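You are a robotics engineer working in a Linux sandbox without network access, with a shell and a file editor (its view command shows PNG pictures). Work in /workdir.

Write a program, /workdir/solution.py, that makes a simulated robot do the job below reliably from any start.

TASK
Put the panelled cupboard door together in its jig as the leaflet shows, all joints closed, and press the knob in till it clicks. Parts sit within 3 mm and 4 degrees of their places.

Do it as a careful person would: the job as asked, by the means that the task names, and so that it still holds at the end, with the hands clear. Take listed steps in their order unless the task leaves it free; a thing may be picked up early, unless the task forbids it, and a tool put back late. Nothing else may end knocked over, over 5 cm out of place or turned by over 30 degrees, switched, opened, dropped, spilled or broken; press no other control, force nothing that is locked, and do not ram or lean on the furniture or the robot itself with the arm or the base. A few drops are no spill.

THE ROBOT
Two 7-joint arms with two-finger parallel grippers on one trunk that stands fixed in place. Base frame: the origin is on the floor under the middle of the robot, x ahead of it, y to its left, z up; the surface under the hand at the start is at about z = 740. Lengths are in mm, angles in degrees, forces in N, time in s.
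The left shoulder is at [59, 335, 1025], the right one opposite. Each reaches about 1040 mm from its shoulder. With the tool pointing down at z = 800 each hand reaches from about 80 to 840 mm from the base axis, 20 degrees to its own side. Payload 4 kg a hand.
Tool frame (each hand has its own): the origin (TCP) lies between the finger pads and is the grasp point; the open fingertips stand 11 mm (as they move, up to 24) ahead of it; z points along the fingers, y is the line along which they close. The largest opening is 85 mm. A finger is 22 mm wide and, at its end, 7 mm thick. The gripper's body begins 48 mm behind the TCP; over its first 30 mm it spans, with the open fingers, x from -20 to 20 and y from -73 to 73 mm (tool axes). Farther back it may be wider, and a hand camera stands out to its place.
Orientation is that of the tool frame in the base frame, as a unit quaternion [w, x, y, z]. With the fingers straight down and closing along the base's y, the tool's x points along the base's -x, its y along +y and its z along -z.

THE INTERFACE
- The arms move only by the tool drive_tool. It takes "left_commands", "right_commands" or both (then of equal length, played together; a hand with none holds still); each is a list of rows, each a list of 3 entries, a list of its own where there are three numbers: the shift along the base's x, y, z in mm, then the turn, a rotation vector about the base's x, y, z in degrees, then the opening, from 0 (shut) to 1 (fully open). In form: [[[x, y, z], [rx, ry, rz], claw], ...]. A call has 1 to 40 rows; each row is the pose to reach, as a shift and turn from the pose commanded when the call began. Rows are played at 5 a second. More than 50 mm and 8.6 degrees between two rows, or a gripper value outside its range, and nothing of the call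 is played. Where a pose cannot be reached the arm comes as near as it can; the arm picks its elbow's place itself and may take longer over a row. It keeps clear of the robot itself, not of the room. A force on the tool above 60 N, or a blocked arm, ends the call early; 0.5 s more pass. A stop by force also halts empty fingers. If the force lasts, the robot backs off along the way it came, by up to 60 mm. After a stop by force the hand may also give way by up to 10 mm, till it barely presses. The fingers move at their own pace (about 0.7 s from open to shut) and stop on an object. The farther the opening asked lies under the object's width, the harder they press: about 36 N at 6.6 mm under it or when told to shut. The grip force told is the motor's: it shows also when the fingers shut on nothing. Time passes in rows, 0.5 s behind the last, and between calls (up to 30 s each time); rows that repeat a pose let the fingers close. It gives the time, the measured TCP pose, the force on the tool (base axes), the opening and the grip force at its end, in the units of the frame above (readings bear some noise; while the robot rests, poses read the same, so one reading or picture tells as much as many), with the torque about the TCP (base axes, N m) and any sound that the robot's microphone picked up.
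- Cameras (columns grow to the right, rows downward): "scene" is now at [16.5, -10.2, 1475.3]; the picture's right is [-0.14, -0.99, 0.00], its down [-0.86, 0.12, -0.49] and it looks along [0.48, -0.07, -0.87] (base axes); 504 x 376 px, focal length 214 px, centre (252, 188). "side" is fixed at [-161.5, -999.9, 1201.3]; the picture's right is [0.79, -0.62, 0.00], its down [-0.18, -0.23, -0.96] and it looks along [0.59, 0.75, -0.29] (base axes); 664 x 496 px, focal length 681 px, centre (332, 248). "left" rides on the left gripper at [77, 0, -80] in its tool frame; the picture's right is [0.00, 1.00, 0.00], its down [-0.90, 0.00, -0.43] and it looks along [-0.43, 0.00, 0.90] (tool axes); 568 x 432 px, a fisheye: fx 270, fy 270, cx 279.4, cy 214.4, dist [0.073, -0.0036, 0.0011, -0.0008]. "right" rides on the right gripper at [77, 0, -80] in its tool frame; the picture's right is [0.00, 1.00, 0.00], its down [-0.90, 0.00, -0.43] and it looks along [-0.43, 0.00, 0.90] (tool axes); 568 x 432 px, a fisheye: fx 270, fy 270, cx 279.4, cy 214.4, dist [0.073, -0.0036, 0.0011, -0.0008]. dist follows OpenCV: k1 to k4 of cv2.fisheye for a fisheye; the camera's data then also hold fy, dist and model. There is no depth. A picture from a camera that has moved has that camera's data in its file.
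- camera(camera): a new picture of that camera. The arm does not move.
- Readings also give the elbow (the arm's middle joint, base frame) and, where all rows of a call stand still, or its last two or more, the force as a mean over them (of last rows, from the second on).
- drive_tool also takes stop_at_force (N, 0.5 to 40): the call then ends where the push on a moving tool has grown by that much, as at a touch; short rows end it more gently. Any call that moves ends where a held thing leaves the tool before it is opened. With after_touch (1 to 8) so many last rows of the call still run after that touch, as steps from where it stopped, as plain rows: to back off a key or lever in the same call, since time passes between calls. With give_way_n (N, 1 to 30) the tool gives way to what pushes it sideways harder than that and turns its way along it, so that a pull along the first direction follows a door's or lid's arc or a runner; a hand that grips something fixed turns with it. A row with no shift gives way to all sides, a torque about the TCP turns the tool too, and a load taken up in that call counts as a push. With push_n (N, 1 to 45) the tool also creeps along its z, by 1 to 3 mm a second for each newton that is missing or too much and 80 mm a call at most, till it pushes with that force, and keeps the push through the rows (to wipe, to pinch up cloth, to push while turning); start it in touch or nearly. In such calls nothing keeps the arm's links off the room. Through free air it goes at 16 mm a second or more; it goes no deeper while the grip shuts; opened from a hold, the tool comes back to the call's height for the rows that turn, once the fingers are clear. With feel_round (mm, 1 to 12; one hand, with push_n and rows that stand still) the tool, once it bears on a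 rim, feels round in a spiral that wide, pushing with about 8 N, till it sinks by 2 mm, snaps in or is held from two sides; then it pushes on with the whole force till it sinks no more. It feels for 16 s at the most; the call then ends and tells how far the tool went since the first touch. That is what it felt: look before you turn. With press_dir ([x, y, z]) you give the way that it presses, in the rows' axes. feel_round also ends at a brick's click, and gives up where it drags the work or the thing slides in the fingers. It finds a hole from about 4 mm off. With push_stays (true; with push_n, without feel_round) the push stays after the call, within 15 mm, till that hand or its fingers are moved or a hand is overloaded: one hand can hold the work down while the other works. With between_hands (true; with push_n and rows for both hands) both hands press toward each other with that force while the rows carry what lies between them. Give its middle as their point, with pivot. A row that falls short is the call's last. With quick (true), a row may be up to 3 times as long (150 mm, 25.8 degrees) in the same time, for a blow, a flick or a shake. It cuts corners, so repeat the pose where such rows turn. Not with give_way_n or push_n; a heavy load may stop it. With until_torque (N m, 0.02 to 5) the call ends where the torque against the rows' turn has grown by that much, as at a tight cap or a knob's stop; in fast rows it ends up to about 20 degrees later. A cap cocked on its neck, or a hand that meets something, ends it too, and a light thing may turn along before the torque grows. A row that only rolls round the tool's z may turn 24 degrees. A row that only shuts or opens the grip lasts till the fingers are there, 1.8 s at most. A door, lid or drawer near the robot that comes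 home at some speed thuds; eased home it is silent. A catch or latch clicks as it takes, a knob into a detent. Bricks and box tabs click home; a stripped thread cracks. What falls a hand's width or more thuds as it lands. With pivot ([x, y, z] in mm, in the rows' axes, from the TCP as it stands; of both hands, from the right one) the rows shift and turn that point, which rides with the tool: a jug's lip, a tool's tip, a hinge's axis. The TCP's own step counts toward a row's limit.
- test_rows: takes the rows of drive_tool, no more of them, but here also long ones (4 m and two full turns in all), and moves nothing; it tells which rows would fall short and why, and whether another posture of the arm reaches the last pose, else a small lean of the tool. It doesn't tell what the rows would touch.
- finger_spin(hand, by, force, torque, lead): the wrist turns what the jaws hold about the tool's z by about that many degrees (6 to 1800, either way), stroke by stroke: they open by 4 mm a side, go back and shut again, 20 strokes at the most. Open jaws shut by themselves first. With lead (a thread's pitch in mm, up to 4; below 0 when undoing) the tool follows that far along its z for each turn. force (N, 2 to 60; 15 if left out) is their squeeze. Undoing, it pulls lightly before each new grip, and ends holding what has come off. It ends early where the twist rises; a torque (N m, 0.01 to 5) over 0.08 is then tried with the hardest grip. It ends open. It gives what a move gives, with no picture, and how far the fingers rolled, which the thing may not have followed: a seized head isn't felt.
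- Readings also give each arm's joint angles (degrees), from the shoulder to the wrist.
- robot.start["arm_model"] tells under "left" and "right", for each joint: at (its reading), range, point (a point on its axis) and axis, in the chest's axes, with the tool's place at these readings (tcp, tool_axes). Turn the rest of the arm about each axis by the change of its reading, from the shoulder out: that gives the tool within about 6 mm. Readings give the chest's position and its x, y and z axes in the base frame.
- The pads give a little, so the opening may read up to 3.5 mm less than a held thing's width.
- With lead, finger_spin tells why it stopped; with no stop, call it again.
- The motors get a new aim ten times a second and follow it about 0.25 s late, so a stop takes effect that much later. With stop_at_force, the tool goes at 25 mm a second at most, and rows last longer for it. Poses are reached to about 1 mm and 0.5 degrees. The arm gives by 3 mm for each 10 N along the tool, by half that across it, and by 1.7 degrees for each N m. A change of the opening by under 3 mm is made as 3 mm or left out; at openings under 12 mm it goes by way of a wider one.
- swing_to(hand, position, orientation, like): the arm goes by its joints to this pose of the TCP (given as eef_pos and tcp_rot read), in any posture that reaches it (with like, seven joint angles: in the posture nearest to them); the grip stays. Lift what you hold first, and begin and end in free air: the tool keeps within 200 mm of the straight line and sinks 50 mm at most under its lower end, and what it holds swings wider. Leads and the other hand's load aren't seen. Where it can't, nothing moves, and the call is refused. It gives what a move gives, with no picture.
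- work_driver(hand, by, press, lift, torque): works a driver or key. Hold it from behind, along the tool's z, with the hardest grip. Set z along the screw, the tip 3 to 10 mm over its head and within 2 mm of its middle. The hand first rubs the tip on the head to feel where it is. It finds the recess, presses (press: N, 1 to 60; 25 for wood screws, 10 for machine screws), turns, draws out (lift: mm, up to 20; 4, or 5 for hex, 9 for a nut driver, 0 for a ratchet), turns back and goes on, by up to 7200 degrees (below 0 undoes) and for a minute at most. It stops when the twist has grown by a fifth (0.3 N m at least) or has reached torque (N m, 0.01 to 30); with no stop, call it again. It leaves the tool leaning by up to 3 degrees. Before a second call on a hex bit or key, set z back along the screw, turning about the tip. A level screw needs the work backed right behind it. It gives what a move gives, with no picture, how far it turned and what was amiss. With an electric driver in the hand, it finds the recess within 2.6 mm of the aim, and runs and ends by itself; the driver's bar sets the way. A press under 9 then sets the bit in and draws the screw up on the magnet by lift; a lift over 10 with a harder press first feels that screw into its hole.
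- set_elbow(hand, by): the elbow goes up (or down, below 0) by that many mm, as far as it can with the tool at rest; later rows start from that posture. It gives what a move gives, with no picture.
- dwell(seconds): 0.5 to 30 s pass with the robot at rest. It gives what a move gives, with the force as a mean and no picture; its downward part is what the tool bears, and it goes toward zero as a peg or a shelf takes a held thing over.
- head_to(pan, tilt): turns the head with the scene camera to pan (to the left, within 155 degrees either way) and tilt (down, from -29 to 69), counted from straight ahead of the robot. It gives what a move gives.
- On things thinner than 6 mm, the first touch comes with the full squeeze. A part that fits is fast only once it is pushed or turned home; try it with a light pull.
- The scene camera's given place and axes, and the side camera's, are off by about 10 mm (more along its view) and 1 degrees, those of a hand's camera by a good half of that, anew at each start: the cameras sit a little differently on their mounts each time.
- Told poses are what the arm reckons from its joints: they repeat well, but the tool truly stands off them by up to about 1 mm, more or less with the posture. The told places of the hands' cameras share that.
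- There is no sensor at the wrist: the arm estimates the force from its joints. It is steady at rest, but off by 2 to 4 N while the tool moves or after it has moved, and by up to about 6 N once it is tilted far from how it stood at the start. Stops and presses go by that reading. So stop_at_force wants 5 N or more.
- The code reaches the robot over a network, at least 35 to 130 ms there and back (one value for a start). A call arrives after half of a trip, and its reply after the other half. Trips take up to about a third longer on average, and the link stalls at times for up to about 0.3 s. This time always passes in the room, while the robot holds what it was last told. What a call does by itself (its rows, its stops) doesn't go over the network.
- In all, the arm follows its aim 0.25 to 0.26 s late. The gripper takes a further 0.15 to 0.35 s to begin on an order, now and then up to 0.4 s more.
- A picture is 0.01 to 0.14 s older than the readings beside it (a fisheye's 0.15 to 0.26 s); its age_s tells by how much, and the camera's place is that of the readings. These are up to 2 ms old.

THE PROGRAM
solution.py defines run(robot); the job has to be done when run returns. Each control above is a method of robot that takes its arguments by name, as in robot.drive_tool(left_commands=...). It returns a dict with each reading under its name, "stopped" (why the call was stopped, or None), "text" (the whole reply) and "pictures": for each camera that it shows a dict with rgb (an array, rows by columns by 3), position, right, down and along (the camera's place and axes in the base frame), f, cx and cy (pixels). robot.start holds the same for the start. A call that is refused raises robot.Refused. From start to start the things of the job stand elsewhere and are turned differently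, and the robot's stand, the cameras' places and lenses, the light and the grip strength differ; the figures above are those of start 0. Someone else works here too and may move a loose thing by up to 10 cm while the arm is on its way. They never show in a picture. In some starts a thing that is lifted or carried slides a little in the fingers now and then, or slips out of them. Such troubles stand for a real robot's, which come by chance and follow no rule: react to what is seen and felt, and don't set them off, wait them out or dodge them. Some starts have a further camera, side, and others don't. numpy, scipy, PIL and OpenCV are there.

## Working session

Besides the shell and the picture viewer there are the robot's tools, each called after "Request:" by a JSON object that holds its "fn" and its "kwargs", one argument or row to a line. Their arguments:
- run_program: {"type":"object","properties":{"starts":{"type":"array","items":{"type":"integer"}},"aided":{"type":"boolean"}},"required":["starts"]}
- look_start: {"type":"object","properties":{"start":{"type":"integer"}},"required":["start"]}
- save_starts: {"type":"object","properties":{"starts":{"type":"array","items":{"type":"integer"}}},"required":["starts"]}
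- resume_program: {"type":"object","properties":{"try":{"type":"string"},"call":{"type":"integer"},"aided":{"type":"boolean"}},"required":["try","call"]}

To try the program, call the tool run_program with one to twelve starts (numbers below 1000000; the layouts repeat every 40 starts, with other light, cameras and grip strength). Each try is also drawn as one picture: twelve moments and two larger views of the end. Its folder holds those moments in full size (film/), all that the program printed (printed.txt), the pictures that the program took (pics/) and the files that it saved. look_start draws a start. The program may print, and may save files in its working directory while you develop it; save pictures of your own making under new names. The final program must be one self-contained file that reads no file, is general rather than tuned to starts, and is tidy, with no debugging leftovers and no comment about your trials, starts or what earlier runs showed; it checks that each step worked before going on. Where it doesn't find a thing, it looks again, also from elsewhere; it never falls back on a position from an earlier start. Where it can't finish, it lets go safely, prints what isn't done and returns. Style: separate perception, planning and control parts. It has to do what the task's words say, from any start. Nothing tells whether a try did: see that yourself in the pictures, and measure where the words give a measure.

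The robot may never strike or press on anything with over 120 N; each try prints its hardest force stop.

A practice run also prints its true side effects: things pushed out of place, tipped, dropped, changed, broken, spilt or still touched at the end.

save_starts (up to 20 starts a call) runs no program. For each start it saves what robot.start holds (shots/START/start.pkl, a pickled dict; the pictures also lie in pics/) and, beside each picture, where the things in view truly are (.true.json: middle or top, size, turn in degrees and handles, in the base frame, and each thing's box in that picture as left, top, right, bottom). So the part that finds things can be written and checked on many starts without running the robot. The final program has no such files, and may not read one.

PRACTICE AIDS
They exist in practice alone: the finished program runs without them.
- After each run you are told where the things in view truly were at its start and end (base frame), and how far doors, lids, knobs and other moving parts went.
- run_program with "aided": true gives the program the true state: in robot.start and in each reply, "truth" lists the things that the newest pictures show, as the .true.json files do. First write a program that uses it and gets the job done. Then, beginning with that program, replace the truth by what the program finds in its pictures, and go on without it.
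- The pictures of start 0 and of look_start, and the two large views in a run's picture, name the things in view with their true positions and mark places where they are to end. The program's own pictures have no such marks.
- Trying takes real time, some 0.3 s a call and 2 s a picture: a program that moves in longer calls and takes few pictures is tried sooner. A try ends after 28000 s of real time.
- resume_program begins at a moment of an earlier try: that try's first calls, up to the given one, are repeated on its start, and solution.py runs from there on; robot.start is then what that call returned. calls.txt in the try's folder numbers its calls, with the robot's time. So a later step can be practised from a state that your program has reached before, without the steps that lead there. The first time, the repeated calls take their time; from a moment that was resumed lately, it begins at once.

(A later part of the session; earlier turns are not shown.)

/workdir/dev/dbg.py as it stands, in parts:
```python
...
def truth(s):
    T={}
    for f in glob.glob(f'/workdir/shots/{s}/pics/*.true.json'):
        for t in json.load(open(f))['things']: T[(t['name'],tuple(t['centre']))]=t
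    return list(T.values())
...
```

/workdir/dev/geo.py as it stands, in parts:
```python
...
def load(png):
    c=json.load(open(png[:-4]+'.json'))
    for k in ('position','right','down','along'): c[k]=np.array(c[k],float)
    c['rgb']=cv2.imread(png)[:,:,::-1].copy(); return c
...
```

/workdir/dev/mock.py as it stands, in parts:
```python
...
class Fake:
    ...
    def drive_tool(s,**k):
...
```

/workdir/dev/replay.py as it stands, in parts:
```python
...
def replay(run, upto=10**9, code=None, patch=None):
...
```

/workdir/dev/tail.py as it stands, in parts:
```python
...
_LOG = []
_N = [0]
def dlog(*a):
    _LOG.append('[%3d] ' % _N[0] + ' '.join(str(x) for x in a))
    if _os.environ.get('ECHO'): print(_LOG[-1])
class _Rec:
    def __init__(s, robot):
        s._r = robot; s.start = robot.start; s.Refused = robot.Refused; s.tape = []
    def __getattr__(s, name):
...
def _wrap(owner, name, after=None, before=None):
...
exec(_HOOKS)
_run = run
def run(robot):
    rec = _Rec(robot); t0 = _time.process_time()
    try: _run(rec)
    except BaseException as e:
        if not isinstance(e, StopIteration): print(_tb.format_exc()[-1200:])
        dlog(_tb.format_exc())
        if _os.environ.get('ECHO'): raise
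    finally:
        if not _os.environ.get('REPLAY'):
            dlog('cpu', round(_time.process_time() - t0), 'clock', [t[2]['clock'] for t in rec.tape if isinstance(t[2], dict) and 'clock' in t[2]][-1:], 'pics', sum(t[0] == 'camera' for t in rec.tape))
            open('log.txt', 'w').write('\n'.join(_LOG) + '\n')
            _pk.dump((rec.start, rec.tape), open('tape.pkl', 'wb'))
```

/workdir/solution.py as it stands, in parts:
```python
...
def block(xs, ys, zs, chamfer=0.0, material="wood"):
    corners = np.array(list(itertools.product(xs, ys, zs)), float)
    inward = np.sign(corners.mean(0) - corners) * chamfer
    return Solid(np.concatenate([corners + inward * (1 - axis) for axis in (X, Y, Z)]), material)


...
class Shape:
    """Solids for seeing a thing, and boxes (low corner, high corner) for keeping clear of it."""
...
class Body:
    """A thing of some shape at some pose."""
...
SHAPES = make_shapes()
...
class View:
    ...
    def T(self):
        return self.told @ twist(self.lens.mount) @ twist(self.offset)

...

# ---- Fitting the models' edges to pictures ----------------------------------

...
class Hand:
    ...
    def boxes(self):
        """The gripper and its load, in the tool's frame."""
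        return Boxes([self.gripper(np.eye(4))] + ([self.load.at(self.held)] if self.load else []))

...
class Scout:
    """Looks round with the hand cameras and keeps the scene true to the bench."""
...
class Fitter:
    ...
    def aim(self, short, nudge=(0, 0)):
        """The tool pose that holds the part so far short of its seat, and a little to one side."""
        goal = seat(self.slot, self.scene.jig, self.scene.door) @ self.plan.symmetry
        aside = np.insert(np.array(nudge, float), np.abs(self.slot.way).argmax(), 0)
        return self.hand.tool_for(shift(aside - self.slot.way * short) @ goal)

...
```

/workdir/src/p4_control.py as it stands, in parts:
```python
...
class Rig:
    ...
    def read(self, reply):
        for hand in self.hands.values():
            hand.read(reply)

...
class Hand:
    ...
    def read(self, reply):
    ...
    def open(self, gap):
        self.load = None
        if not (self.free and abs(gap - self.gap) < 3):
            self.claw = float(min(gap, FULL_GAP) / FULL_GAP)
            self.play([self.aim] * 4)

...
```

View /tmp/m0.png

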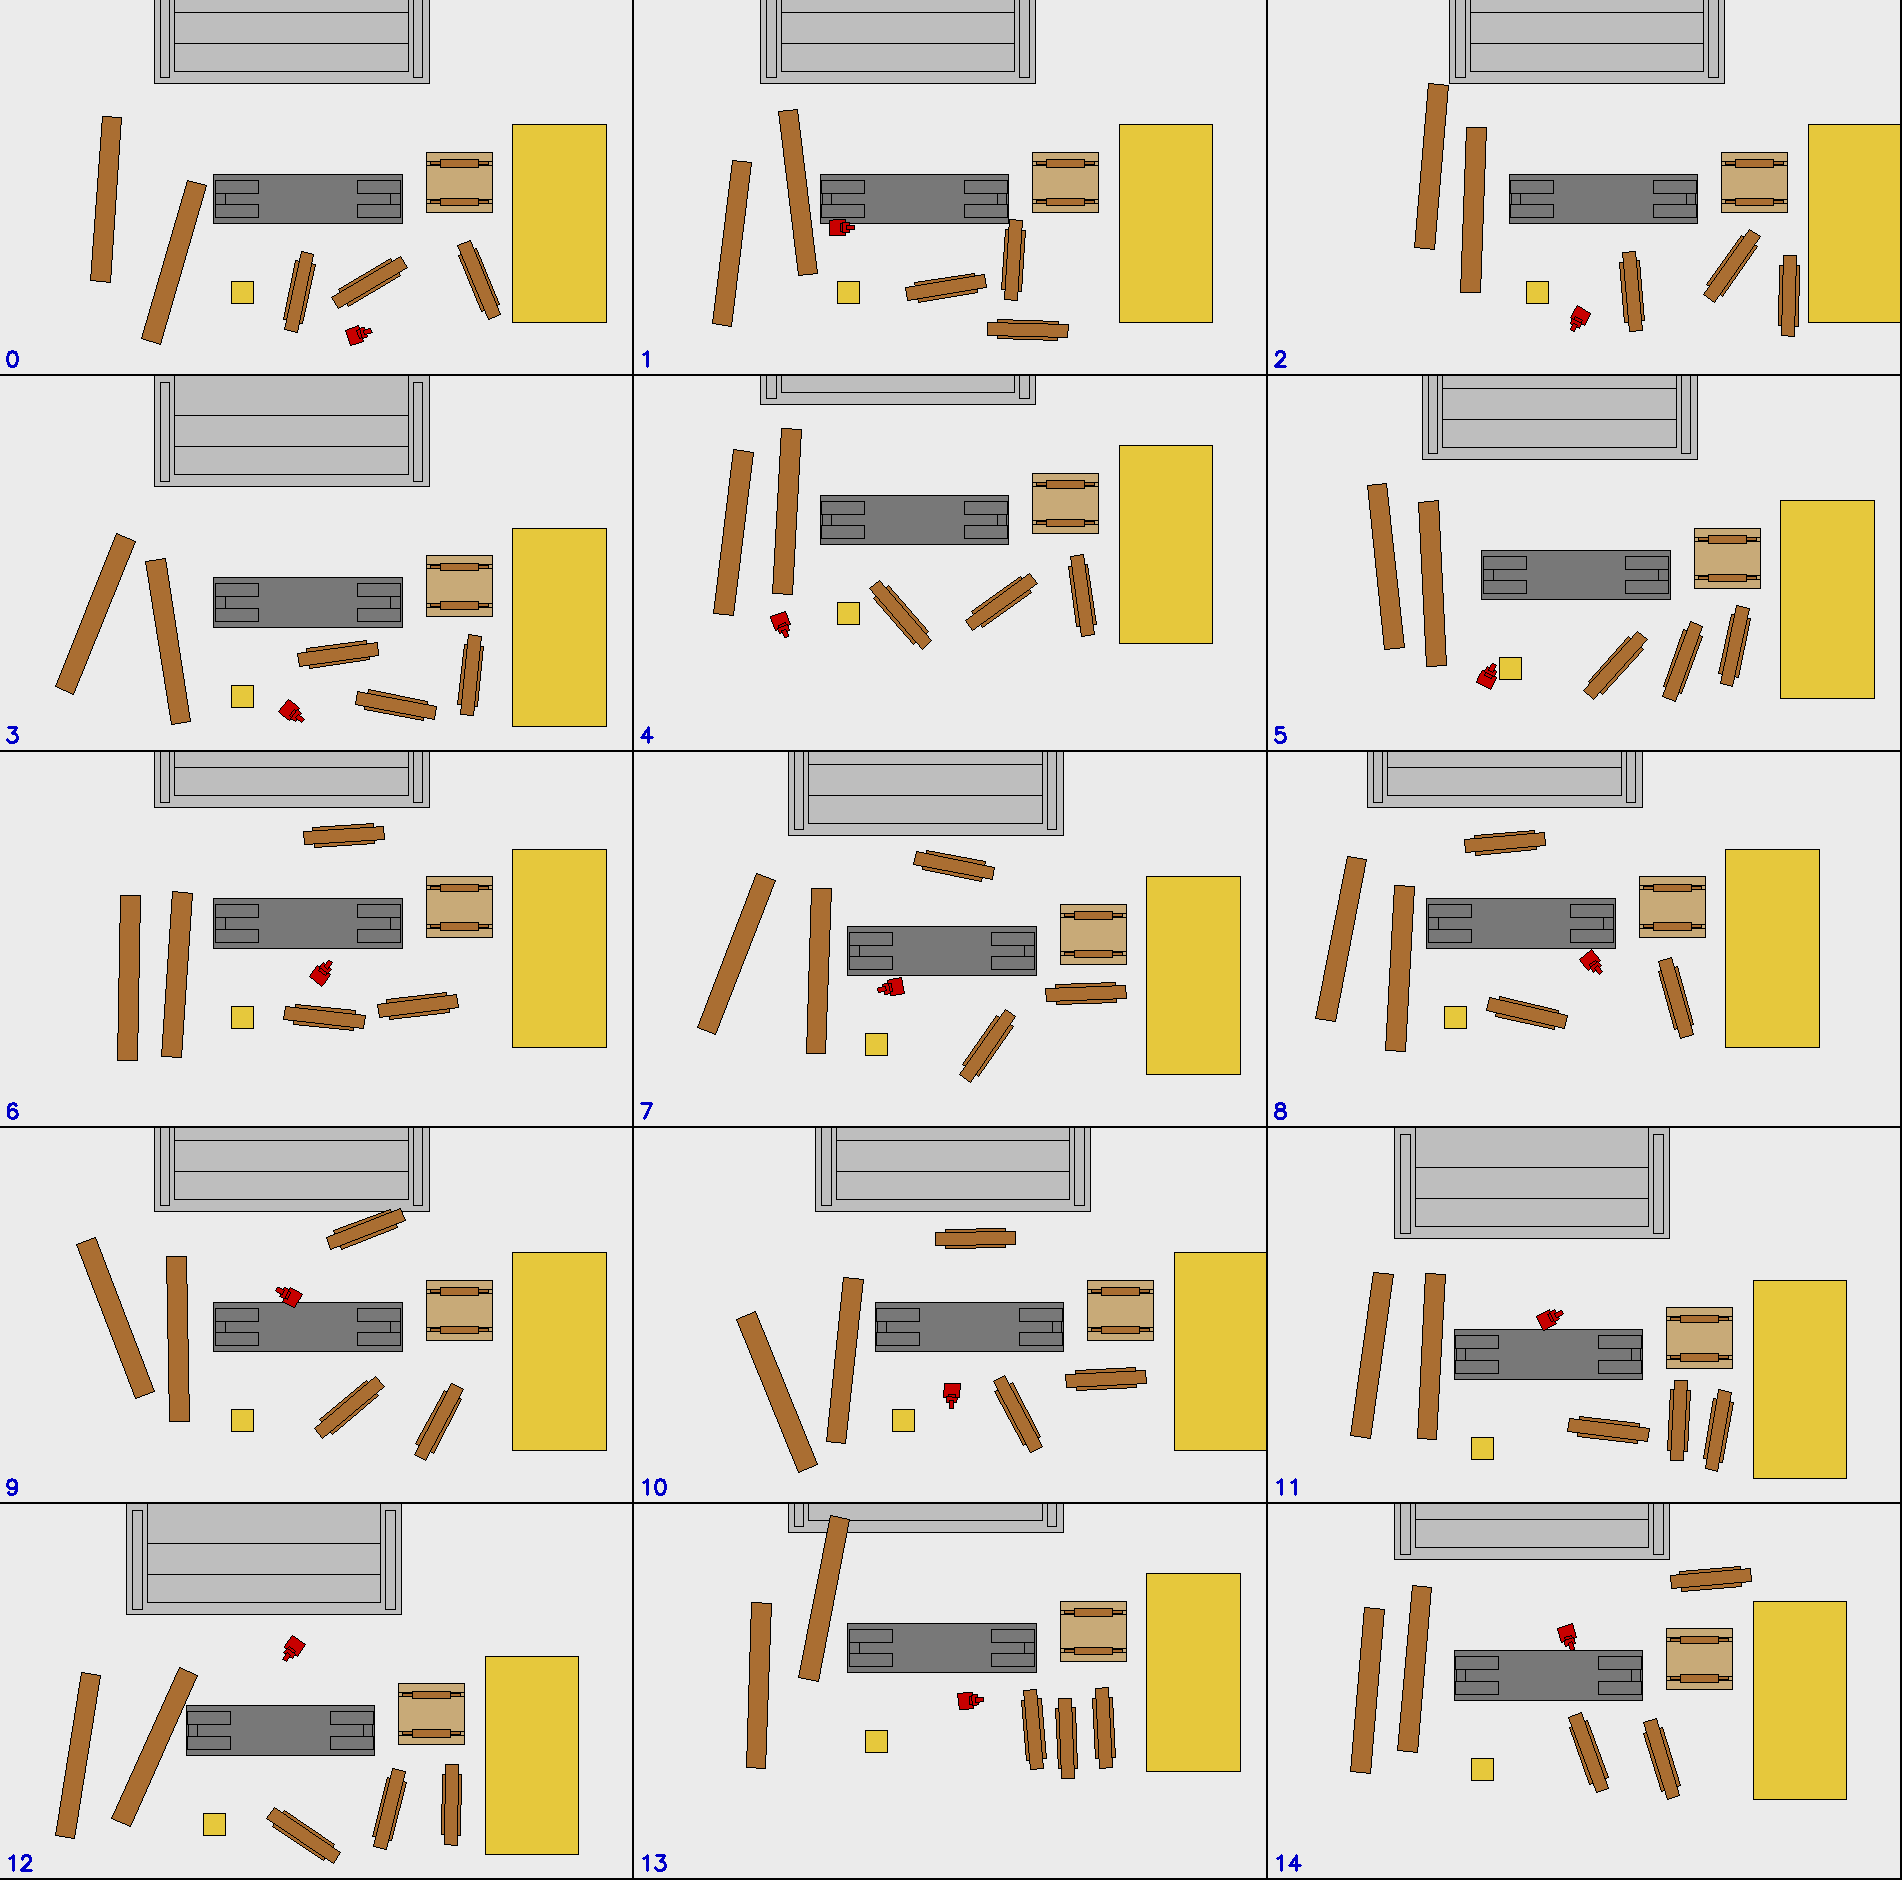

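```bash
cd /workdir && grep -n "INSTALL\|CONFIRMED\|TROUBLE\|REFUSED" runs/012_start40/log.txt | cut -c1-170 | head -40; sed -n '/INSTALL left panel/,/TROUBLE/p' runs/012_start40/log.txt | cut -c1-200 | head -30; tail -3 runs/012_start40/calls.txt | cut -c1-200; python - <<'E'
exec(open('/workdir/dev/dbg.py').read())
for s in range(40):
    for t in truth(s):
        if 'knob' in t['name'] and (t['centre'][2]!=751 or t['tilt']!=76): print(s,t['centre'],t['tilt'])
E
```

```text
40:[109] INSTALL bottom stile 2.4
60:[167] CONFIRMED bottom stile [ 0.05 -0.24  0.16] [-0.18  0.56 -0.19] 0.98 348
61:[167] INSTALL middle rail 0.0
74:[206] CONFIRMED middle rail [ 0.63 -0.5  -0.54] [ 0.07 -0.02 -0.09] 0.98 302
75:[206] INSTALL left rail 0.3
88:[250] CONFIRMED left rail [ 1.31 -0.65 -1.07] [ 0.03 -0.   -0.25] 0.96 313
89:[250] INSTALL right rail 1.2
101:[291] CONFIRMED right rail [ 0.07 -0.56 -0.49] [ 0.08  0.03 -0.26] 0.99 293
102:[291] INSTALL right panel 0.0
122:[347] CONFIRMED right panel [-0.83  0.23 -0.33] [-0.02  0.45 -0.17] 0.77 150
123:[347] INSTALL left panel 0.1
141:[397] TROUBLE the left panel does not sit in its place (last fit 0.61 133)
146:[427] INSTALL left panel 0.0
151:[438] TROUBLE the left hand did not get through (it fell short) (last fit 0.52 89)
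153:[440] TROUBLE the left hand did not get through (stopped in row 1 (left hand): the arm was blocked; the commanded pose is now the measured one) (last fit 0.52 89)
[347] INSTALL left panel 0.1
[347] TAKE panel [ 683.06 -313.21  808.45] -1 cost 0.0 toolz [ 0.01 -0.21 -0.98]
[354]   place [0. 0. 0.] [0. 0. 0.] match 0.42 141
[356]   feel right (10,) False went [  0.1  -0.2 -50.4] left [0.19 0.3  0.6 ] F [0.9 0.7 1.9]
[358]   taken option 0 gap 14.0 [ -1.  53. -23.  55.  30.  79.  69.]
[358]   no way right [ 682. -308.  901.] [ 619.   22. 1042.] [-0.    0.21 -0.98]
[374]   post [-0.58  0.69  0.44] [-0.51  0.72  0.47]
[374]   load 2 moved(tool) [-4.63 -0.62  0.76] [0.38 0.01 0.51] match 0.62 318 err [0.31 0.25 0.21] cam [0.7, 0.8] rest [0.97, 0.96, 0.92, 0.97, 0.96, 0.6]
[378]   load 2 moved(tool) [-0.05 -0.38  0.05] [0.12 0.04 0.16] match 0.58 328 err [0.29 0.23 0.2 ] cam [0.8, 0.8] rest [0.94, 0.94, 0.9, 0.96, 0.97, 0.39]
[380]   feel right (8,) True went [-0.5  0.6 -2.4] left [  -0.02   -0.54 -140.52] F [ 0.8  1.1 -0.6]
[380]   short 134.52
[380]   short 134.52
[385]   load 2 moved(tool) [ 0.48 -0.71  0.34] [0.22 2.42 0.58] match 0.64 322 err [0.31 0.24 0.2 ] cam [1.1, 1.0] rest [0.94, 0.95, 0.93, 0.96, 0.97, 0.26]
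[389]   load 2 moved(tool) [ 0.43 -0.83  0.27] [-0.02  0.19  0.18] match 0.54 323 err [0.28 0.23 0.19] cam [0.3, 0.5] rest [0.94, 0.96, 0.95, 0.95, 0.95, 0.43]
[391]   feel right (8,) False went [   1.1    0.9 -137.3] left [-0.53 -0.3  -5.49] F [ 0.9 -1.   9.4]
[391]   short -0.51
[392]   feel right (18,) False went [ 0.4  0.1 -0.2] left [-0.93 -0.4  -8.29] F [-1.7 -2.6 14.5]
[392]   short -0.71
[397] TROUBLE the left panel does not sit in its place (last fit 0.61 133)
[427] INSTALL left panel 0.0
[427] TAKE panel [616.27  26.54 841.81] 1 cost 0.0 toolz [-0.02 -0.2  -0.98]
[432]   place [0. 0. 0.] [0. 0. 0.] match 0.52 89
[434]   feel left (10,) False went [ -0.8   0.3 -50.1] left [-0.11 -0.11  0.47] F [-1.3  0.5 -0.1]
[436]   taken option 0 gap 14.0 [  13.   49.  -23.   57.    6.   72. -120.]
[438] TROUBLE the left hand did not get through (it fell short) (last fit 0.52 89)
438 765.2 s drive_tool
439 765.4 s test_rows
440 766.7 s drive_tool
1 [566.0, 140.0, 758.0] 112
27 [724.0, -95.0, 755.0] 94
36 [551.0, 142.0, 761.0] 180
```

```bash
cd /workdir && cat > dev/snap.py <<'E'
def _snapshot(J):
    sc = J.scene
    B = lambda b: b and (b.kind, b.T.tolist(), None if b.kind in SHAPES else b.shape.boxes.tolist())
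    return dict(jig=B(sc.jig), rack=B(sc.rack), furniture=[B(b) for b in sc.furniture], clutter=[B(b) for b in sc.clutter],
                loose=[B(b) for b in sc.loose], door={n: B(b) for n, b in sc.door.items()},
                hands={s: (h.lens.mount.tolist(), h.lens.gains.tolist(), h.claw, h.aim.tolist()) for s, h in J.rig.hands.items()})
def _restore(rig, sc, S):
    B = lambda b: b and Body(b[0], np.array(b[1]), b[2] and Shape([block(*zip(*x)) for x in b[2]], has_edges=False))
    sc.jig, sc.rack = B(S['jig']), B(S['rack'])
    for k in ('furniture', 'clutter', 'loose'): setattr(sc, k, [B(b) for b in S[k]])
    sc.door = {n: B(b) for n, b in S['door'].items()}
    for s, (m, g, c, a) in S['hands'].items():
        h = rig.hands[s]; h.lens.mount, h.lens.gains, h.claw, h.aim = np.array(m), np.array(g, np.float32), c, np.array(a)
E
cat > dev/build.py <<'E'
"""build.py [final] [extra.py ...] [resume=RUN:CALL]"""
import glob,sys,pickle
src=''.join(open(f).read() for f in sorted(glob.glob('/workdir/src/p[1-5]*.py')))
if 'final' not in sys.argv:
    extra=''.join(open(a).read() for a in sys.argv[1:] if a.endswith('.py'))
    snap=None
    for a in sys.argv[1:]:
        if a.startswith('resume='):
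            run,call=a[7:].split(':'); start,snaps=pickle.load(open(f'/workdir/runs/{run}/snaps.pkl','rb')); snap=(start,snaps[int(call)])
    src+='\n_SNAP = %r\n_HOOKS = %r\n'%(snap,open('/workdir/dev/snap.py').read()+open('/workdir/dev/hooks.py').read()+extra)+open('/workdir/dev/tail.py').read()
open('/workdir/solution.py','w').write(src)
compile(src,'solution.py','exec'); print(len(src.split('\n')),'lines')
E
python - <<'E'
s=open('/workdir/dev/tail.py').read()
s=s.replace("s._r = robot; s.start = robot.start; s.Refused = robot.Refused; s.tape = []",
"s._r = robot; s.first = robot.start; s.start = _SNAP[0] if _SNAP else robot.start; s.Refused = robot.Refused; s.tape = []; _REC[:] = [s]")
s=s.replace("_N = [0]\n","_N = [0]\n_REC = []\n_SNAPS = {}\ndef _ncalls(): return sum(not isinstance(t[2], tuple) for t in _REC[0].tape)\n")
s=s.replace("_run = run\n","""_JOINER = []
_wrap(Joiner, '__init__', after=lambda r, s, me, *a: _JOINER.append(me))
def _snap(*a, **k):
    if not any(h.load for h in _JOINER[-1].rig.hands.values()) and _ncalls() not in _SNAPS: _SNAPS[_ncalls()] = _snapshot(_JOINER[-1]); dlog('  snap', _ncalls())
if not _os.environ.get('REPLAY'):
    _wrap(Joiner, 'advance', before=_snap); _wrap(Scout, 'take_stock', before=_snap)
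if _SNAP:
    def _resume(me):
        me.rig.read(_REC[0].first); _restore(me.rig, me.scene, _SNAP[1])
        if '_after_resume' in _G: _after_resume(_JOINER[-1])
    Scout.get_bearings = _resume
def _plain(v):
    if isinstance(v, dict): return {k: _plain(x) for k, x in v.items() if k not in ('pictures', 'text')}
    if isinstance(v, (list, tuple)): return [_plain(x) for x in v]
    return v.tolist() if hasattr(v, 'tolist') else v
_run = run
""")
s=s.replace("_pk.dump((rec.start, rec.tape), open('tape.pkl', 'wb'))","_pk.dump((rec.first, rec.tape), open('tape.pkl', 'wb')); _pk.dump((_plain(rec.start), _SNAPS), open('snaps.pkl', 'wb'))")
open('/workdir/dev/tail.py','w').write(s)
E
cat > /tmp/mk.py <<'E'
import sys; sys.path.insert(0,'/workdir/dev')
from replay import *
G=replay('012_start40',397); exec(open('/workdir/dev/snap.py').read(),G)
J=G['J']; sc=J.scene
p=[b for b in sc.loose if b.kind=='panel'][0]; p.T=sc.jig.T@G['SLOTS']['left panel'].T; sc.loose.remove(p); sc.door['left panel']=p
n=sum(not isinstance(t[2],tuple) for t in G['TAPE'][:397]); print(n,[t[0] for t in G['TAPE'][392:399]])
def plain(v):
    if isinstance(v, dict): return {k: plain(x) for k, x in v.items() if k not in ('pictures', 'text')}
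    if isinstance(v, (list, tuple)): return [plain(x) for x in v]
    return v.tolist() if hasattr(v, 'tolist') else v
start=pickle.load(open('/workdir/runs/012_start40/tape.pkl','rb'))[0]
pickle.dump((plain(start),{n:G['_snapshot'](J)}),open('/workdir/runs/012_start40/snaps.pkl','wb'))
E
time python /tmp/mk.py 2>&1 | tail -5; sed -n 390,398p runs/012_start40/calls.txt
```

```text
Looking again, since the left panel does not sit in its place.
397 ['drive_tool', 'drive_tool', 'dwell', 'camera', 'camera', 'test_rows', 'drive_tool']
390 671.6 s drive_tool
391 679.4 s drive_tool
392 680.1 s drive_tool
393 682.3 s drive_tool
394 683.5 s drive_tool
395 684.5 s dwell
396 684.6 s camera
397 684.6 s camera
398 685.0 s test_rows
real	0m29.277s
user	0m38.756s
sys	0m0.268s
```

```bash
cd /workdir && python dev/build.py resume=012_start40:397
```

```text
2331 lines
```

Request:
{"fn": "resume_program", "kwargs": {
  "try": "012_start40",
  "call": 397
}}

```text
start 40: the program ran to its end; ended at 905 s after 143 calls; force stops 0; side effects: none; picture: runs/016_start40/film.png
truly, at the start (base frame, mm): plain oak stile middle [618.0, 327.0, 750.0], turned -4.0 degrees; drilled oak stile middle [503.0, 204.0, 750.0], turned -16.0 degrees; oak end rail middle [449.0, -24.0, 750.0], turned -102.0 degrees; oak end rail middle [471.0, -351.0, 750.0], turned 112.0 degrees; oak double grooved rail middle [466.0, -152.0, 750.0], turned -149.0 degrees; raised ash panel middle [613.0, -315.0, 808.0], turned -90.0 degrees; raised ash panel middle [683.0, -315.0, 808.0], turned -90.0 degrees; turned walnut knob middle [373.0, -135.0, 751.0], turned -102.0 degrees; yellow duster middle [573.0, -497.0, 765.0], its own corners [[450.0, -554.0, 761.0], [402.0,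 -488.0, 761.0], [698.0, -437.0, 774.0], [745.0, -509.0, 761.0]], 37% lying open; polished walnut board middle [573.0, -497.0, 750.0], turned -90.0 degrees
truly, at the end (base frame, mm): plain oak stile middle [618.0, -40.0, 770.0], turned -90.0 degrees; drilled oak stile middle [618.0, -40.0, 916.0], turned 90.0 degrees; oak end rail middle [618.0, 92.0, 843.0], turned -90.0 degrees; oak end rail middle [618.0, -172.0, 843.0], turned 89.0 degrees; oak double grooved rail middle [618.0, -40.0, 843.0], turned -90.0 degrees; raised ash panel middle [618.0, -107.0, 842.0], turned -90.0 degrees; raised ash panel middle [618.0, 25.0, 842.0], turned 90.0 degrees; turned walnut knob middle [597.0, 26.0, 919.0], turned -94.0 degrees; yellow duster middle [573.0, -497.0, 765.0], its own corners [[450.0, -554.0, 761.0], [402.0, -488.0, 761.0], [698.0, -437.0, 774.0], [745.0, -509.0, 761.0]], 37% lying open; polished walnut board middle [573.0, -497.0, 750.0], turned -90.0 degrees
The door is together and its knob is in.
```

```bash
cd /workdir && cut -c1-210 runs/016_start40/log.txt; python - <<'E'
import pickle
s,t=pickle.load(open('/workdir/runs/016_start40/tape.pkl','rb'))
for i,(n,k,r) in enumerate(t):
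    if isinstance(r,dict) and 'click' in r.get('text',''): print(i,n,r['text'][:900]); print([x for x in r])
E
```

```text
[  0]   snap 0
[  0] INSTALL top stile 1.9
[  0] TAKE drilled stile [503.83 204.55 750.  ] 1 cost 0.5 toolz [-0.33  0.09 -0.94]
[  9]   place [ 0.84 -0.57  0.  ] [-0.   -0.   -0.04] match 0.99 143
[ 11]   feel left (10,) False went [  0.1   0.  -34. ] left [ 0.03 -0.01  0.49] F [-0.6  0.   0.8]
[ 13]   taken option 0 gap 36.1 [  5.  57. -22.  68.  17.  78. -12.]
[ 13] HANDOVER [ 450.  110. 1000.] [1. 0. 0.] [36.55  0.   17.99] [ -4.59 -12.62   0.  ]
[ 19]   load 1 moved(tool) [ 0.92 -0.19 -1.14] [-0.02 -0.   -0.17] match 0.99 128 err [0.37 0.35 0.53] cam [0.1] rest [1.0, 0.0, 0.0, 0.0, 0.0, 0.0, 0.0]
[ 29]   load 2 moved(tool) [ 0.05  0.18 -0.21] [-0.03 -0.05  0.04] match 0.97 221 err [0.34 0.29 0.3 ] cam [0.2, 0.2] rest [0.99, 0.88, 0.0, 0.9, 0.0, 0.0, 0.64]
[ 31]   feel right (10,) False went [ 13.5  32.6 -19.1] left [ 0.5  -0.29  0.57] F [-0.2  3.3  4.8]
[ 45]   post [-0.48  0.75  0.46] [-0.51  0.72  0.47]
[ 45]   load 2 moved(tool) [ 0.97 -0.46 -0.61] [ 0.39 -0.14 -0.07] match 0.87 209 err [0.51 0.28 0.25] cam [0.8, 0.9] rest [0.96, 0.89, 0.95, 1.0, 0.95, 0.54, 0.62]
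[ 49]   load 2 moved(tool) [-0.11 -0.04 -0.14] [0.08 0.02 0.07] match 0.92 202 err [0.43 0.26 0.25] cam [1.0, 0.8] rest [0.96, 0.87, 0.92, 1.0, 0.96, 0.69, 0.49]
[ 51]   feel right (8,) False went [  0.    1.6 -18.7] left [-0.07 -1.42 -7.32] F [-1.2  1.8 10. ]
[ 51]   short 1.32
[ 52]   feel right (18,) False went [0.4 0.  0. ] left [ -0.47  -1.42 -10.32] F [-2.1  1.  13.9]
[ 52]   short 1.32
[ 57] CONFIRMED top stile [-0.51  0.69  0.97] [ 0.19 -0.04  0.18] 0.92 286
[ 57]   snap 57
[ 57] TAKE knob [ 368.77 -123.46  753.3 ] -1 cost 0.1 toolz [ 0.1  -0.24 -0.97]
[ 65]   place [ 0.7  -2.18  0.08] [-0.63 -0.29 -0.86] match 0.94 74
[ 67]   feel right (10,) False went [ -0.4   0.8 -33.6] left [ 0.33 -0.53  0.11] F [ 1.1 -1.2  0.7]
[ 69]   taken option 0 gap 28.0 [ 24.  39. -32. 114.  45.  49.  26.]
[ 69] LAY knob [479.  -44.2 754. ] [ 0.    0.97 -0.24]
[ 75]   load 1 moved(tool) [-0.44  0.34 -0.57] [-0.68 -0.97  0.99] match 1.00 38 err [0.38 0.43 0.59] cam [0.5] rest [0.68, 0.06, 1.0, 0.0, 0.0, 0.0, 0.0, 0.0]
[ 77]   feel right (6,) False went [  0.   -0.2 -15.3] left [ 0.06  0.15 -0.68] F [ 1.7 -0.8  5.2]
[ 81]   place [-1.21 -0.87 -0.  ] [-0.2  -0.17 -1.26] match 0.94 72
[ 81]   snap 81
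[ 81] INSTALL knob 0.0
[ 81] TAKE knob [477.79 -45.08 754.  ] -1 cost 0.0 toolz [ 0.01  0.51 -0.86]
[ 88]   place [0.06 0.76 0.01] [ 0.29  0.35 -0.23] match 0.92 70
[ 90]   feel right (10,) False went [  0.2   0.1 -34. ] left [0.22 0.23 0.25] F [0.8 1.2 3.4]
[ 92]   taken option 0 gap 28.3 [ -4.  46. -29. 108. -24.  22. -85.]
[ 92]   no way right [477. -52. 802.] [542.  23. 929.] [ 0.7   0.24 -0.67]
[105]   post [-0.23  0.94  0.26] [-0.25  0.94  0.21]
[105]   load 2 moved(tool) [-1.95  0.22  2.69] [-0.48 -0.71  0.7 ] match 0.82 70 err [0.29 0.44 0.2 ] cam [0.8, 0.5] rest [0.93, 0.85, 0.96, 0.91, 0.96, 0.22, 0.49, 0.91]
[109]   load 2 moved(tool) [ 0.02  0.07 -0.22] [-0.47 -0.12  0.36] match 0.69 67 err [0.28 0.42 0.19] cam [0.6, 0.5] rest [0.92, 0.85, 0.97, 0.94, 0.93, 0.25, 0.5, 0.95]
[118]   feel left (10,) False went [  0.4 -18.8 -53. ] left [-0.3   0.21  0.75] F [-3.5  0.1  1.3]
[123]   load 2 moved(tool) [-0.15 -0.02 -0.33] [ 0.34 -0.4  -0.01] match 0.50 28 err [0.6  0.43 0.56] cam [0.4, 0.8] rest [0.94, 0.86, 0.71, 0.97, 1.0, 0.78, 0.55, 0.96]
[125]   feel right (8,) True went [18.   1.4  0.3] left [ 8.32 -0.96 -0.31] F [1.7 3.  2.1]
[125]   short -3.68
[126]   feel right (15,) False went [3.7 0.2 0.4] left [ 4.62 -1.16 -0.71] F [-8.1  0.7  2.4]
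[126]   short -7.38
[127]   feel right (25,) False went [0.1 0.2 0. ] left [ 4.52 -1.36 -0.71] F [-7.9  1.   2.4]
[127]   short -7.48
[128]   feel right (35,) False went [ 0.3  0.1 -0.2] left [ 4.22 -1.46 -0.51] F [-8.1  0.9  3.6]
[128]   short -7.78
[135] CONFIRMED knob [-0.86  0.35 -1.87] [-0.   -0.01 -0.  ] 0.67 69
[143] cpu 7 clock [904.7] pics 22
```

View /workdir/runs/016_start40/film.png

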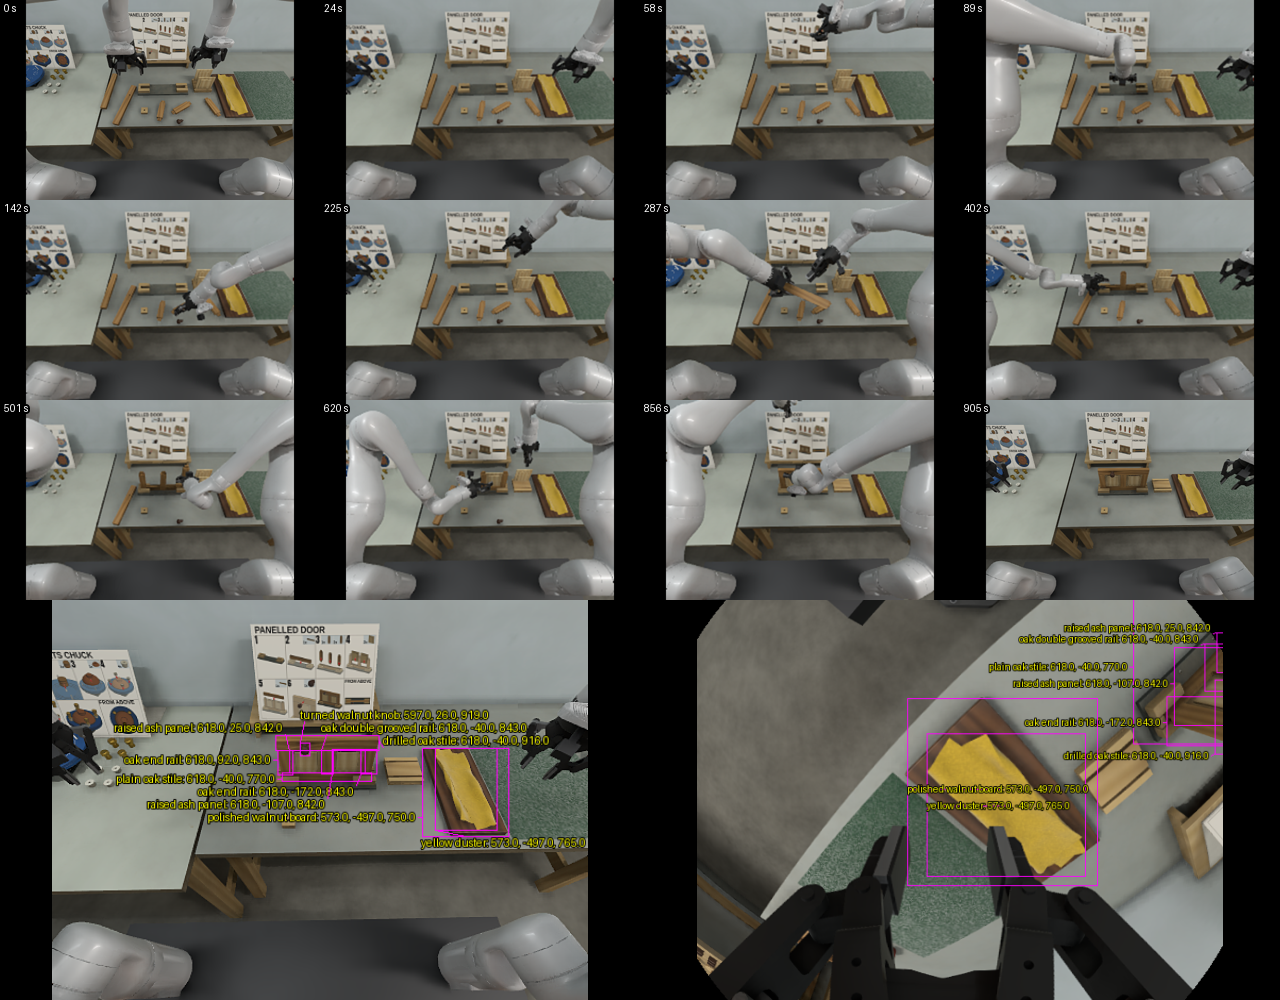

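```bash
cd /workdir && python - <<'E'
import pickle,numpy as np
s,t=pickle.load(open('/workdir/runs/016_start40/tape.pkl','rb'))
for i in range(116,133):
    n,k,r=t[i]
    if 'left_eef_pos' in r: print(i+1,n,'R',r['right_eef_pos'],r['right_contact_force'],r['right_torque'],r['right_finger_gap'],'| L',r['left_eef_pos'],r['left_contact_force'],r['left_torque'],r['left_finger_gap'])
print(t[124][2]['text'][:700]); print(list(t[124][2]))
cams=[i for i,x in enumerate(t) if x[0]=='camera']; print(cams)
import cv2
ims=[np.asarray(list(t[i][2]['pictures'].values())[0]['rgb']) for i in cams[-6:]]
cv2.imwrite('/tmp/o.png',np.clip(np.vstack([np.hstack(ims[:3]),np.hstack(ims[3:])])[:,:,::-1]*1.3,0,255))
E
```

```text
117 drive_tool R [556.9, 22.3, 928.9] [1.3, 2.2, 2.9] [-0.28, 0.21, 0.3] 28.3 | L [618.5, -88.2, 980.1] [-3.1, -1.3, 0.4] [0.25, -0.28, 0.2] 34.4
118 drive_tool R [557.0, 22.3, 928.9] [1.3, 2.2, 2.8] [-0.28, 0.2, 0.32] 28.3 | L [618.9, -107.0, 927.1] [-3.5, 0.1, 1.3] [0.14, -0.45, 0.27] 34.4
119 drive_tool R [557.0, 22.3, 928.9] [1.3, 2.2, 2.8] [-0.29, 0.18, 0.28] 28.3 | L [619.0, -107.0, 927.5] [-3.4, 0.0, 1.5] [0.15, -0.45, 0.29] 19.9
120 drive_tool R [558.0, 22.0, 929.0] [1.6, 3.4, 3.1] [-0.46, 0.23, 0.25] 28.3 | L [619.0, -107.0, 927.5] [-3.5, 0.1, 1.7] [0.17, -0.45, 0.29] 19.9
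121 dwell R [557.8, 21.9, 928.6] [1.6, 3.4, 3.1] [-0.47, 0.24, 0.23] 28.3 | L [619.0, -107.0, 927.5] [-3.4, 0.1, 1.6] [0.16, -0.44, 0.29] 19.9
124 drive_tool R [560.2, 22.0, 928.6] [2.2, 3.5, 2.3] [-0.58, 0.24, 0.26] 28.3 | L [619.0, -107.0, 927.5] [-3.5, 0.1, 1.7] [0.15, -0.45, 0.28] 19.9
125 drive_tool R [578.2, 23.4, 928.9] [1.7, 3.0, 2.1] [-0.61, 0.18, 0.2] 28.3 | L [620.4, -106.2, 927.9] [-3.5, 0.2, 0.4] [-0.04, -0.39, 0.2] 19.9
126 drive_tool R [581.9, 23.6, 929.3] [-8.1, 0.7, 2.4] [-0.49, 0.05, 0.28] 28.3 | L [623.4, -105.9, 928.4] [2.0, -1.7, 0.6] [-0.02, -0.31, -0.03] 19.9
127 drive_tool R [582.0, 23.8, 929.3] [-7.9, 1.0, 2.4] [-0.49, 0.05, 0.28] 28.3 | L [623.5, -105.8, 928.4] [2.0, -1.4, 0.5] [-0.04, -0.32, -0.03] 19.9
128 drive_tool R [582.3, 23.9, 929.1] [-8.1, 0.9, 3.6] [-0.55, 0.13, 0.21] 28.3 | L [623.8, -105.6, 928.4] [2.6, -1.3, 0.4] [-0.08, -0.3, -0.06] 19.9
129 drive_tool R [579.7, 23.6, 928.9] [2.5, 3.4, 0.9] [-0.48, 0.2, 0.16] 39.2 | L [620.7, -106.1, 928.0] [-3.7, -0.5, 0.1] [0.15, -0.37, 0.15] 19.9
130 drive_tool R [579.7, 23.6, 928.9] [2.5, 3.4, 0.9] [-0.49, 0.2, 0.17] 39.2 | L [620.7, -106.1, 928.0] [-3.2, 0.0, 0.2] [0.16, -0.4, 0.1] 33.6
131 drive_tool R [579.7, 23.6, 928.9] [2.5, 3.4, 0.9] [-0.49, 0.21, 0.16] 39.2 | L [621.2, -87.0, 979.7] [-2.0, 0.5, 0.3] [0.1, -0.17, 0.12] 33.6
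132 drive_tool R [548.7, 8.7, 965.9] [2.4, 3.5, 1.8] [-0.38, 0.13, 0.18] 39.2 | L [621.1, -87.5, 979.5] [-1.9, 0.3, 0.4] [0.03, -0.11, 0.14] 33.6
133 dwell R [548.9, 9.2, 965.6] [2.1, 3.2, 2.5] [-0.37, 0.17, 0.19] 39.2 | L [621.0, -87.5, 979.7] [-1.9, 0.3, 0.4] [0.01, -0.12, 0.14] 33.6
clock: 870.4
left_eef_pos: [620.4, -106.2, 927.9]
left_tcp_rot: [-0.123, -0.693, 0.7, -0.124]
left_contact_force: [-3.5, 0.2, 0.4]
left_torque: [-0.04, -0.39, 0.2]
left_finger_gap: 19.9
left_finger_force: 24.2
left_joint angles: [22.7, 56.1, -23.3, 45.1, 2.8, 69.5, 55.6]
left_elbow: [383.0, 201.0, 1261.9]
right_eef_pos: [578.2, 23.4, 928.9]
right_tcp_rot: [0.366, 0.059, 0.916, 0.151]
right_contact_force: [1.7, 3.0, 2.1]
right_torque: [-0.61, 0.18, 0.2]
right_finger_gap: 28.3
right_finger_force: 24.8
right_joint angles: [19.4, 36.0, -33.8, 109.1, -75.3, -35.4, -139.3]
right_elbow: [293.2, -254.9, 1367.0]
right joints allow a turn about the tool's z of: [40.0, -360.0]
chest position: [-0.1, -0
['stopped', 'text', 'clock', 'left_eef_pos', 'left_tcp_rot', 'left_contact_force', 'left_torque', 'left_finger_gap', 'left_finger_force', 'left_joint angles', 'left_elbow', 'right_eef_pos', 'right_tcp_rot', 'right_contact_force', 'right_torque', 'right_finger_gap', 'right_finger_force', 'right_joint angles', 'right_elbow', "right joints allow a turn about the tool's z of", 'chest position', 'chest axes', 'head pan, tilt', 'stopped in row 7 (right hand)', 'pictures']
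[8, 18, 27, 28, 39, 44, 47, 48, 55, 56, 64, 74, 80, 87, 97, 104, 107, 108, 121, 122, 133, 134][ WARN:0@0.054] global loadsave.cpp:1063 imwrite_ Unsupported depth image for selected encoder is fallbacked to CV_8U.
```

View /tmp/o.png

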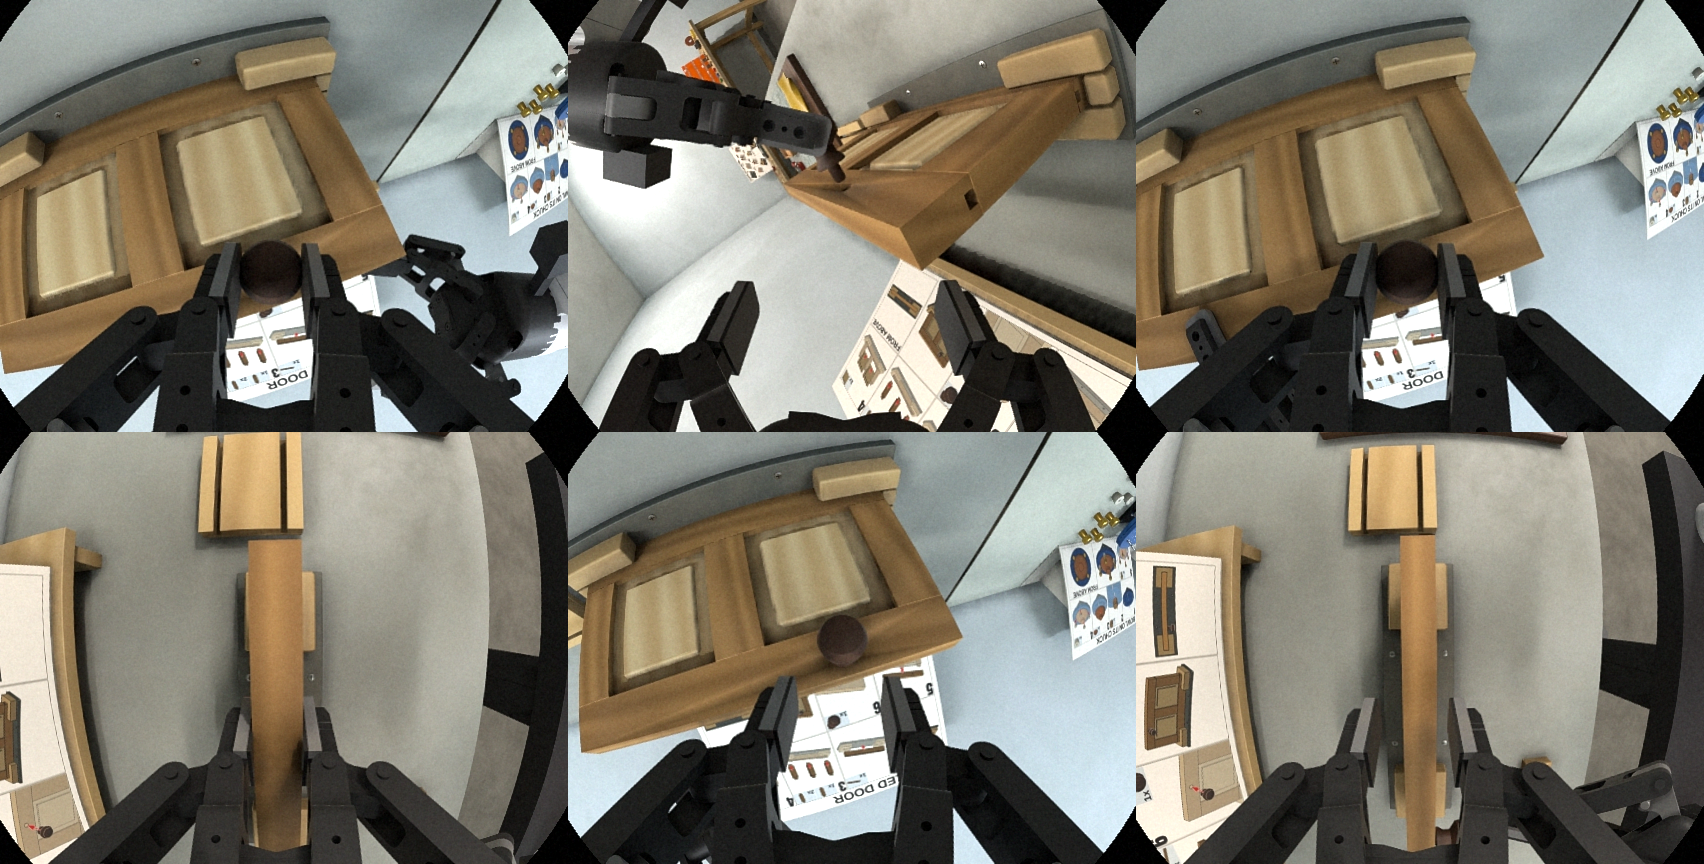

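```bash
cd /workdir && sed -n '523,534p' runs/016_start40/calls.txt; cat > solution.py <<'E'
import numpy as np
def run(robot):
    r=robot.start
    for k in range(1,22):
        L0=r['left_eef_pos'][0]
        back=min(3,max(0,L0-619.0))
        r=robot.drive_tool(right_commands=[[[1.5,0,0],[0,0,0],0]]*3,left_commands=[[[-back,0,0],[0,0,0],0]]*3)
        print(k,r['right_eef_pos'],r['right_contact_force'],r['left_eef_pos'],r['left_contact_force'],[(a,r[a]) for a in r if 'sound' in a or 'hear' in a])
        if 'click' in r['text']:
            print(r['text'][-400:], list(r)[-6:]); break
        if r['right_contact_force'][0]<-35: break
E
```

```text
523 871.5 s drive_tool
524 872.3 s drive_tool
525 873.0 s drive_tool
526 876.1 s drive_tool
527 877.8 s drive_tool
528 879.0 s drive_tool
529 880.1 s drive_tool
530 881.2 s dwell
531 881.2 s camera
532 881.3 s camera
533 881.6 s test_rows
534 883.0 s drive_tool
```

Request:
{"fn": "resume_program", "kwargs": {
  "try": "016_start40",
  "call": 525
}}

```text
start 40: the program ran to its end; ended at 892 s after 16 calls; force stops 0; side effects: pd knob stile is still touched; pd knob is still touched; picture: runs/017_start40/film.png
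truly, at the start (base frame, mm): plain oak stile middle [618.0, 327.0, 750.0], turned -4.0 degrees; drilled oak stile middle [503.0, 204.0, 750.0], turned -16.0 degrees; oak end rail middle [449.0, -24.0, 750.0], turned -102.0 degrees; oak end rail middle [471.0, -351.0, 750.0], turned 112.0 degrees; oak double grooved rail middle [466.0, -152.0, 750.0], turned -149.0 degrees; raised ash panel middle [613.0, -315.0, 808.0], turned -90.0 degrees; raised ash panel middle [683.0, -315.0, 808.0], turned -90.0 degrees; turned walnut knob middle [373.0, -135.0, 751.0], turned -102.0 degrees; yellow duster middle [573.0, -497.0, 765.0], its own corners [[450.0, -554.0, 761.0], [402.0, -488.0, 761.0], [698.0, -437.0, 774.0], [745.0, -509.0, 761.0]], 37% lying open; polished walnut board middle [573.0, -497.0, 750.0], turned -90.0 degrees
truly, at the end (base frame, mm): plain oak stile middle [618.0, -39.0, 770.0], turned -90.0 degrees; drilled oak stile middle [622.0, -34.0, 918.0], turned 88.0 degrees; oak end rail middle [622.0, 95.0, 844.0], turned -91.0 degrees; oak end rail middle [618.0, -169.0, 845.0], turned 89.0 degrees; oak double grooved rail middle [620.0, -37.0, 844.0], turned -91.0 degrees; raised ash panel middle [619.0, -103.0, 844.0], turned -91.0 degrees; raised ash panel middle [621.0, 29.0, 844.0], turned 89.0 degrees; turned walnut knob middle [605.0, 33.0, 921.0], turned -93.0 degrees; leaflet middle [937.0, -10.0, 953.0], turned -90.0 degrees; yellow duster middle [573.0, -497.0, 765.0], its own corners [[450.0, -554.0, 761.0], [402.0, -488.0, 761.0], [698.0, -437.0, 774.0], [745.0, -509.0, 761.0]], 37% lying open; polished walnut board middle [573.0, -497.0, 750.0], turned -90.0 degrees
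1 [582.1, 24.8, 929.0] [-11.6, 1.8, 3.7] [623.7, -104.7, 928.9] [7.0, -2.2, 1.1] []
2 [582.5, 25.4, 929.2] [-13.3, 1.4, 3.8] [622.3, -104.2, 928.9] [9.8, -2.9, 1.2] [('heard', 'snap')]
3 [581.6, 26.4, 929.1] [-17.8, -0.7, 5.5] [621.0, -103.8, 929.1] [12.3, -3.1, 1.1] []
4 [582.0, 26.9, 928.9] [-17.5, -1.6, 7.4] [620.2, -103.5, 929.1] [13.9, -2.7, 1.3] []
5 [582.8, 27.3, 928.7] [-17.5, -0.2, 4.6] [619.3, -103.0, 929.3] [14.6, -2.6, 1.1] []
6 [584.6, 27.5, 928.5] [-17.8, 2.8, 4.6] [619.3, -102.8, 929.3] [14.5, -2.4, 1.1] []
7 [586.0, 27.8, 928.2] [-18.0, 0.6, 4.2] [618.7, -102.6, 929.1] [15.0, -2.6, 1.0] []
8 [586.9, 27.9, 928.1] [-20.4, 1.7, 5.1] [619.1, -102.4, 929.1] [15.3, -2.7, 0.8] []
9 [587.1, 28.0, 928.3] [-20.9, 2.9, 4.1] [619.3, -102.4, 929.2] [15.6, -2.8, 0.8] []
10 [588.2, 28.4, 928.4] [-23.8, 2.3, 6.5] [620.0, -102.2, 929.5] [17.0, -3.4, 1.2] []
11 [588.3, 28.7, 928.4] [-25.8, 1.8, 7.3] [620.0, -101.9, 929.6] [19.0, -3.5, 1.2] []
12 [588.8, 29.3, 928.7] [-28.7, 0.4, 7.4] [620.4, -101.4, 929.6] [21.0, -3.9, 1.1] []
13 [588.9, 29.6, 928.8] [-30.7, 0.8, 7.8] [620.3, -101.1, 929.8] [23.0, -3.8, 1.3] []
14 [588.7, 30.0, 928.9] [-31.5, -0.2, 8.5] [620.0, -100.6, 929.9] [25.1, -4.4, 1.2] []
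15 [589.2, 30.4, 929.1] [-34.5, 0.5, 9.3] [620.4, -100.3, 930.0] [26.8, -4.1, -1.9] []
16 [589.3, 30.9, 929.0] [-37.1, -0.1, 9.8] [620.5, -99.8, 930.3] [29.4, -5.2, -2.5] []
```

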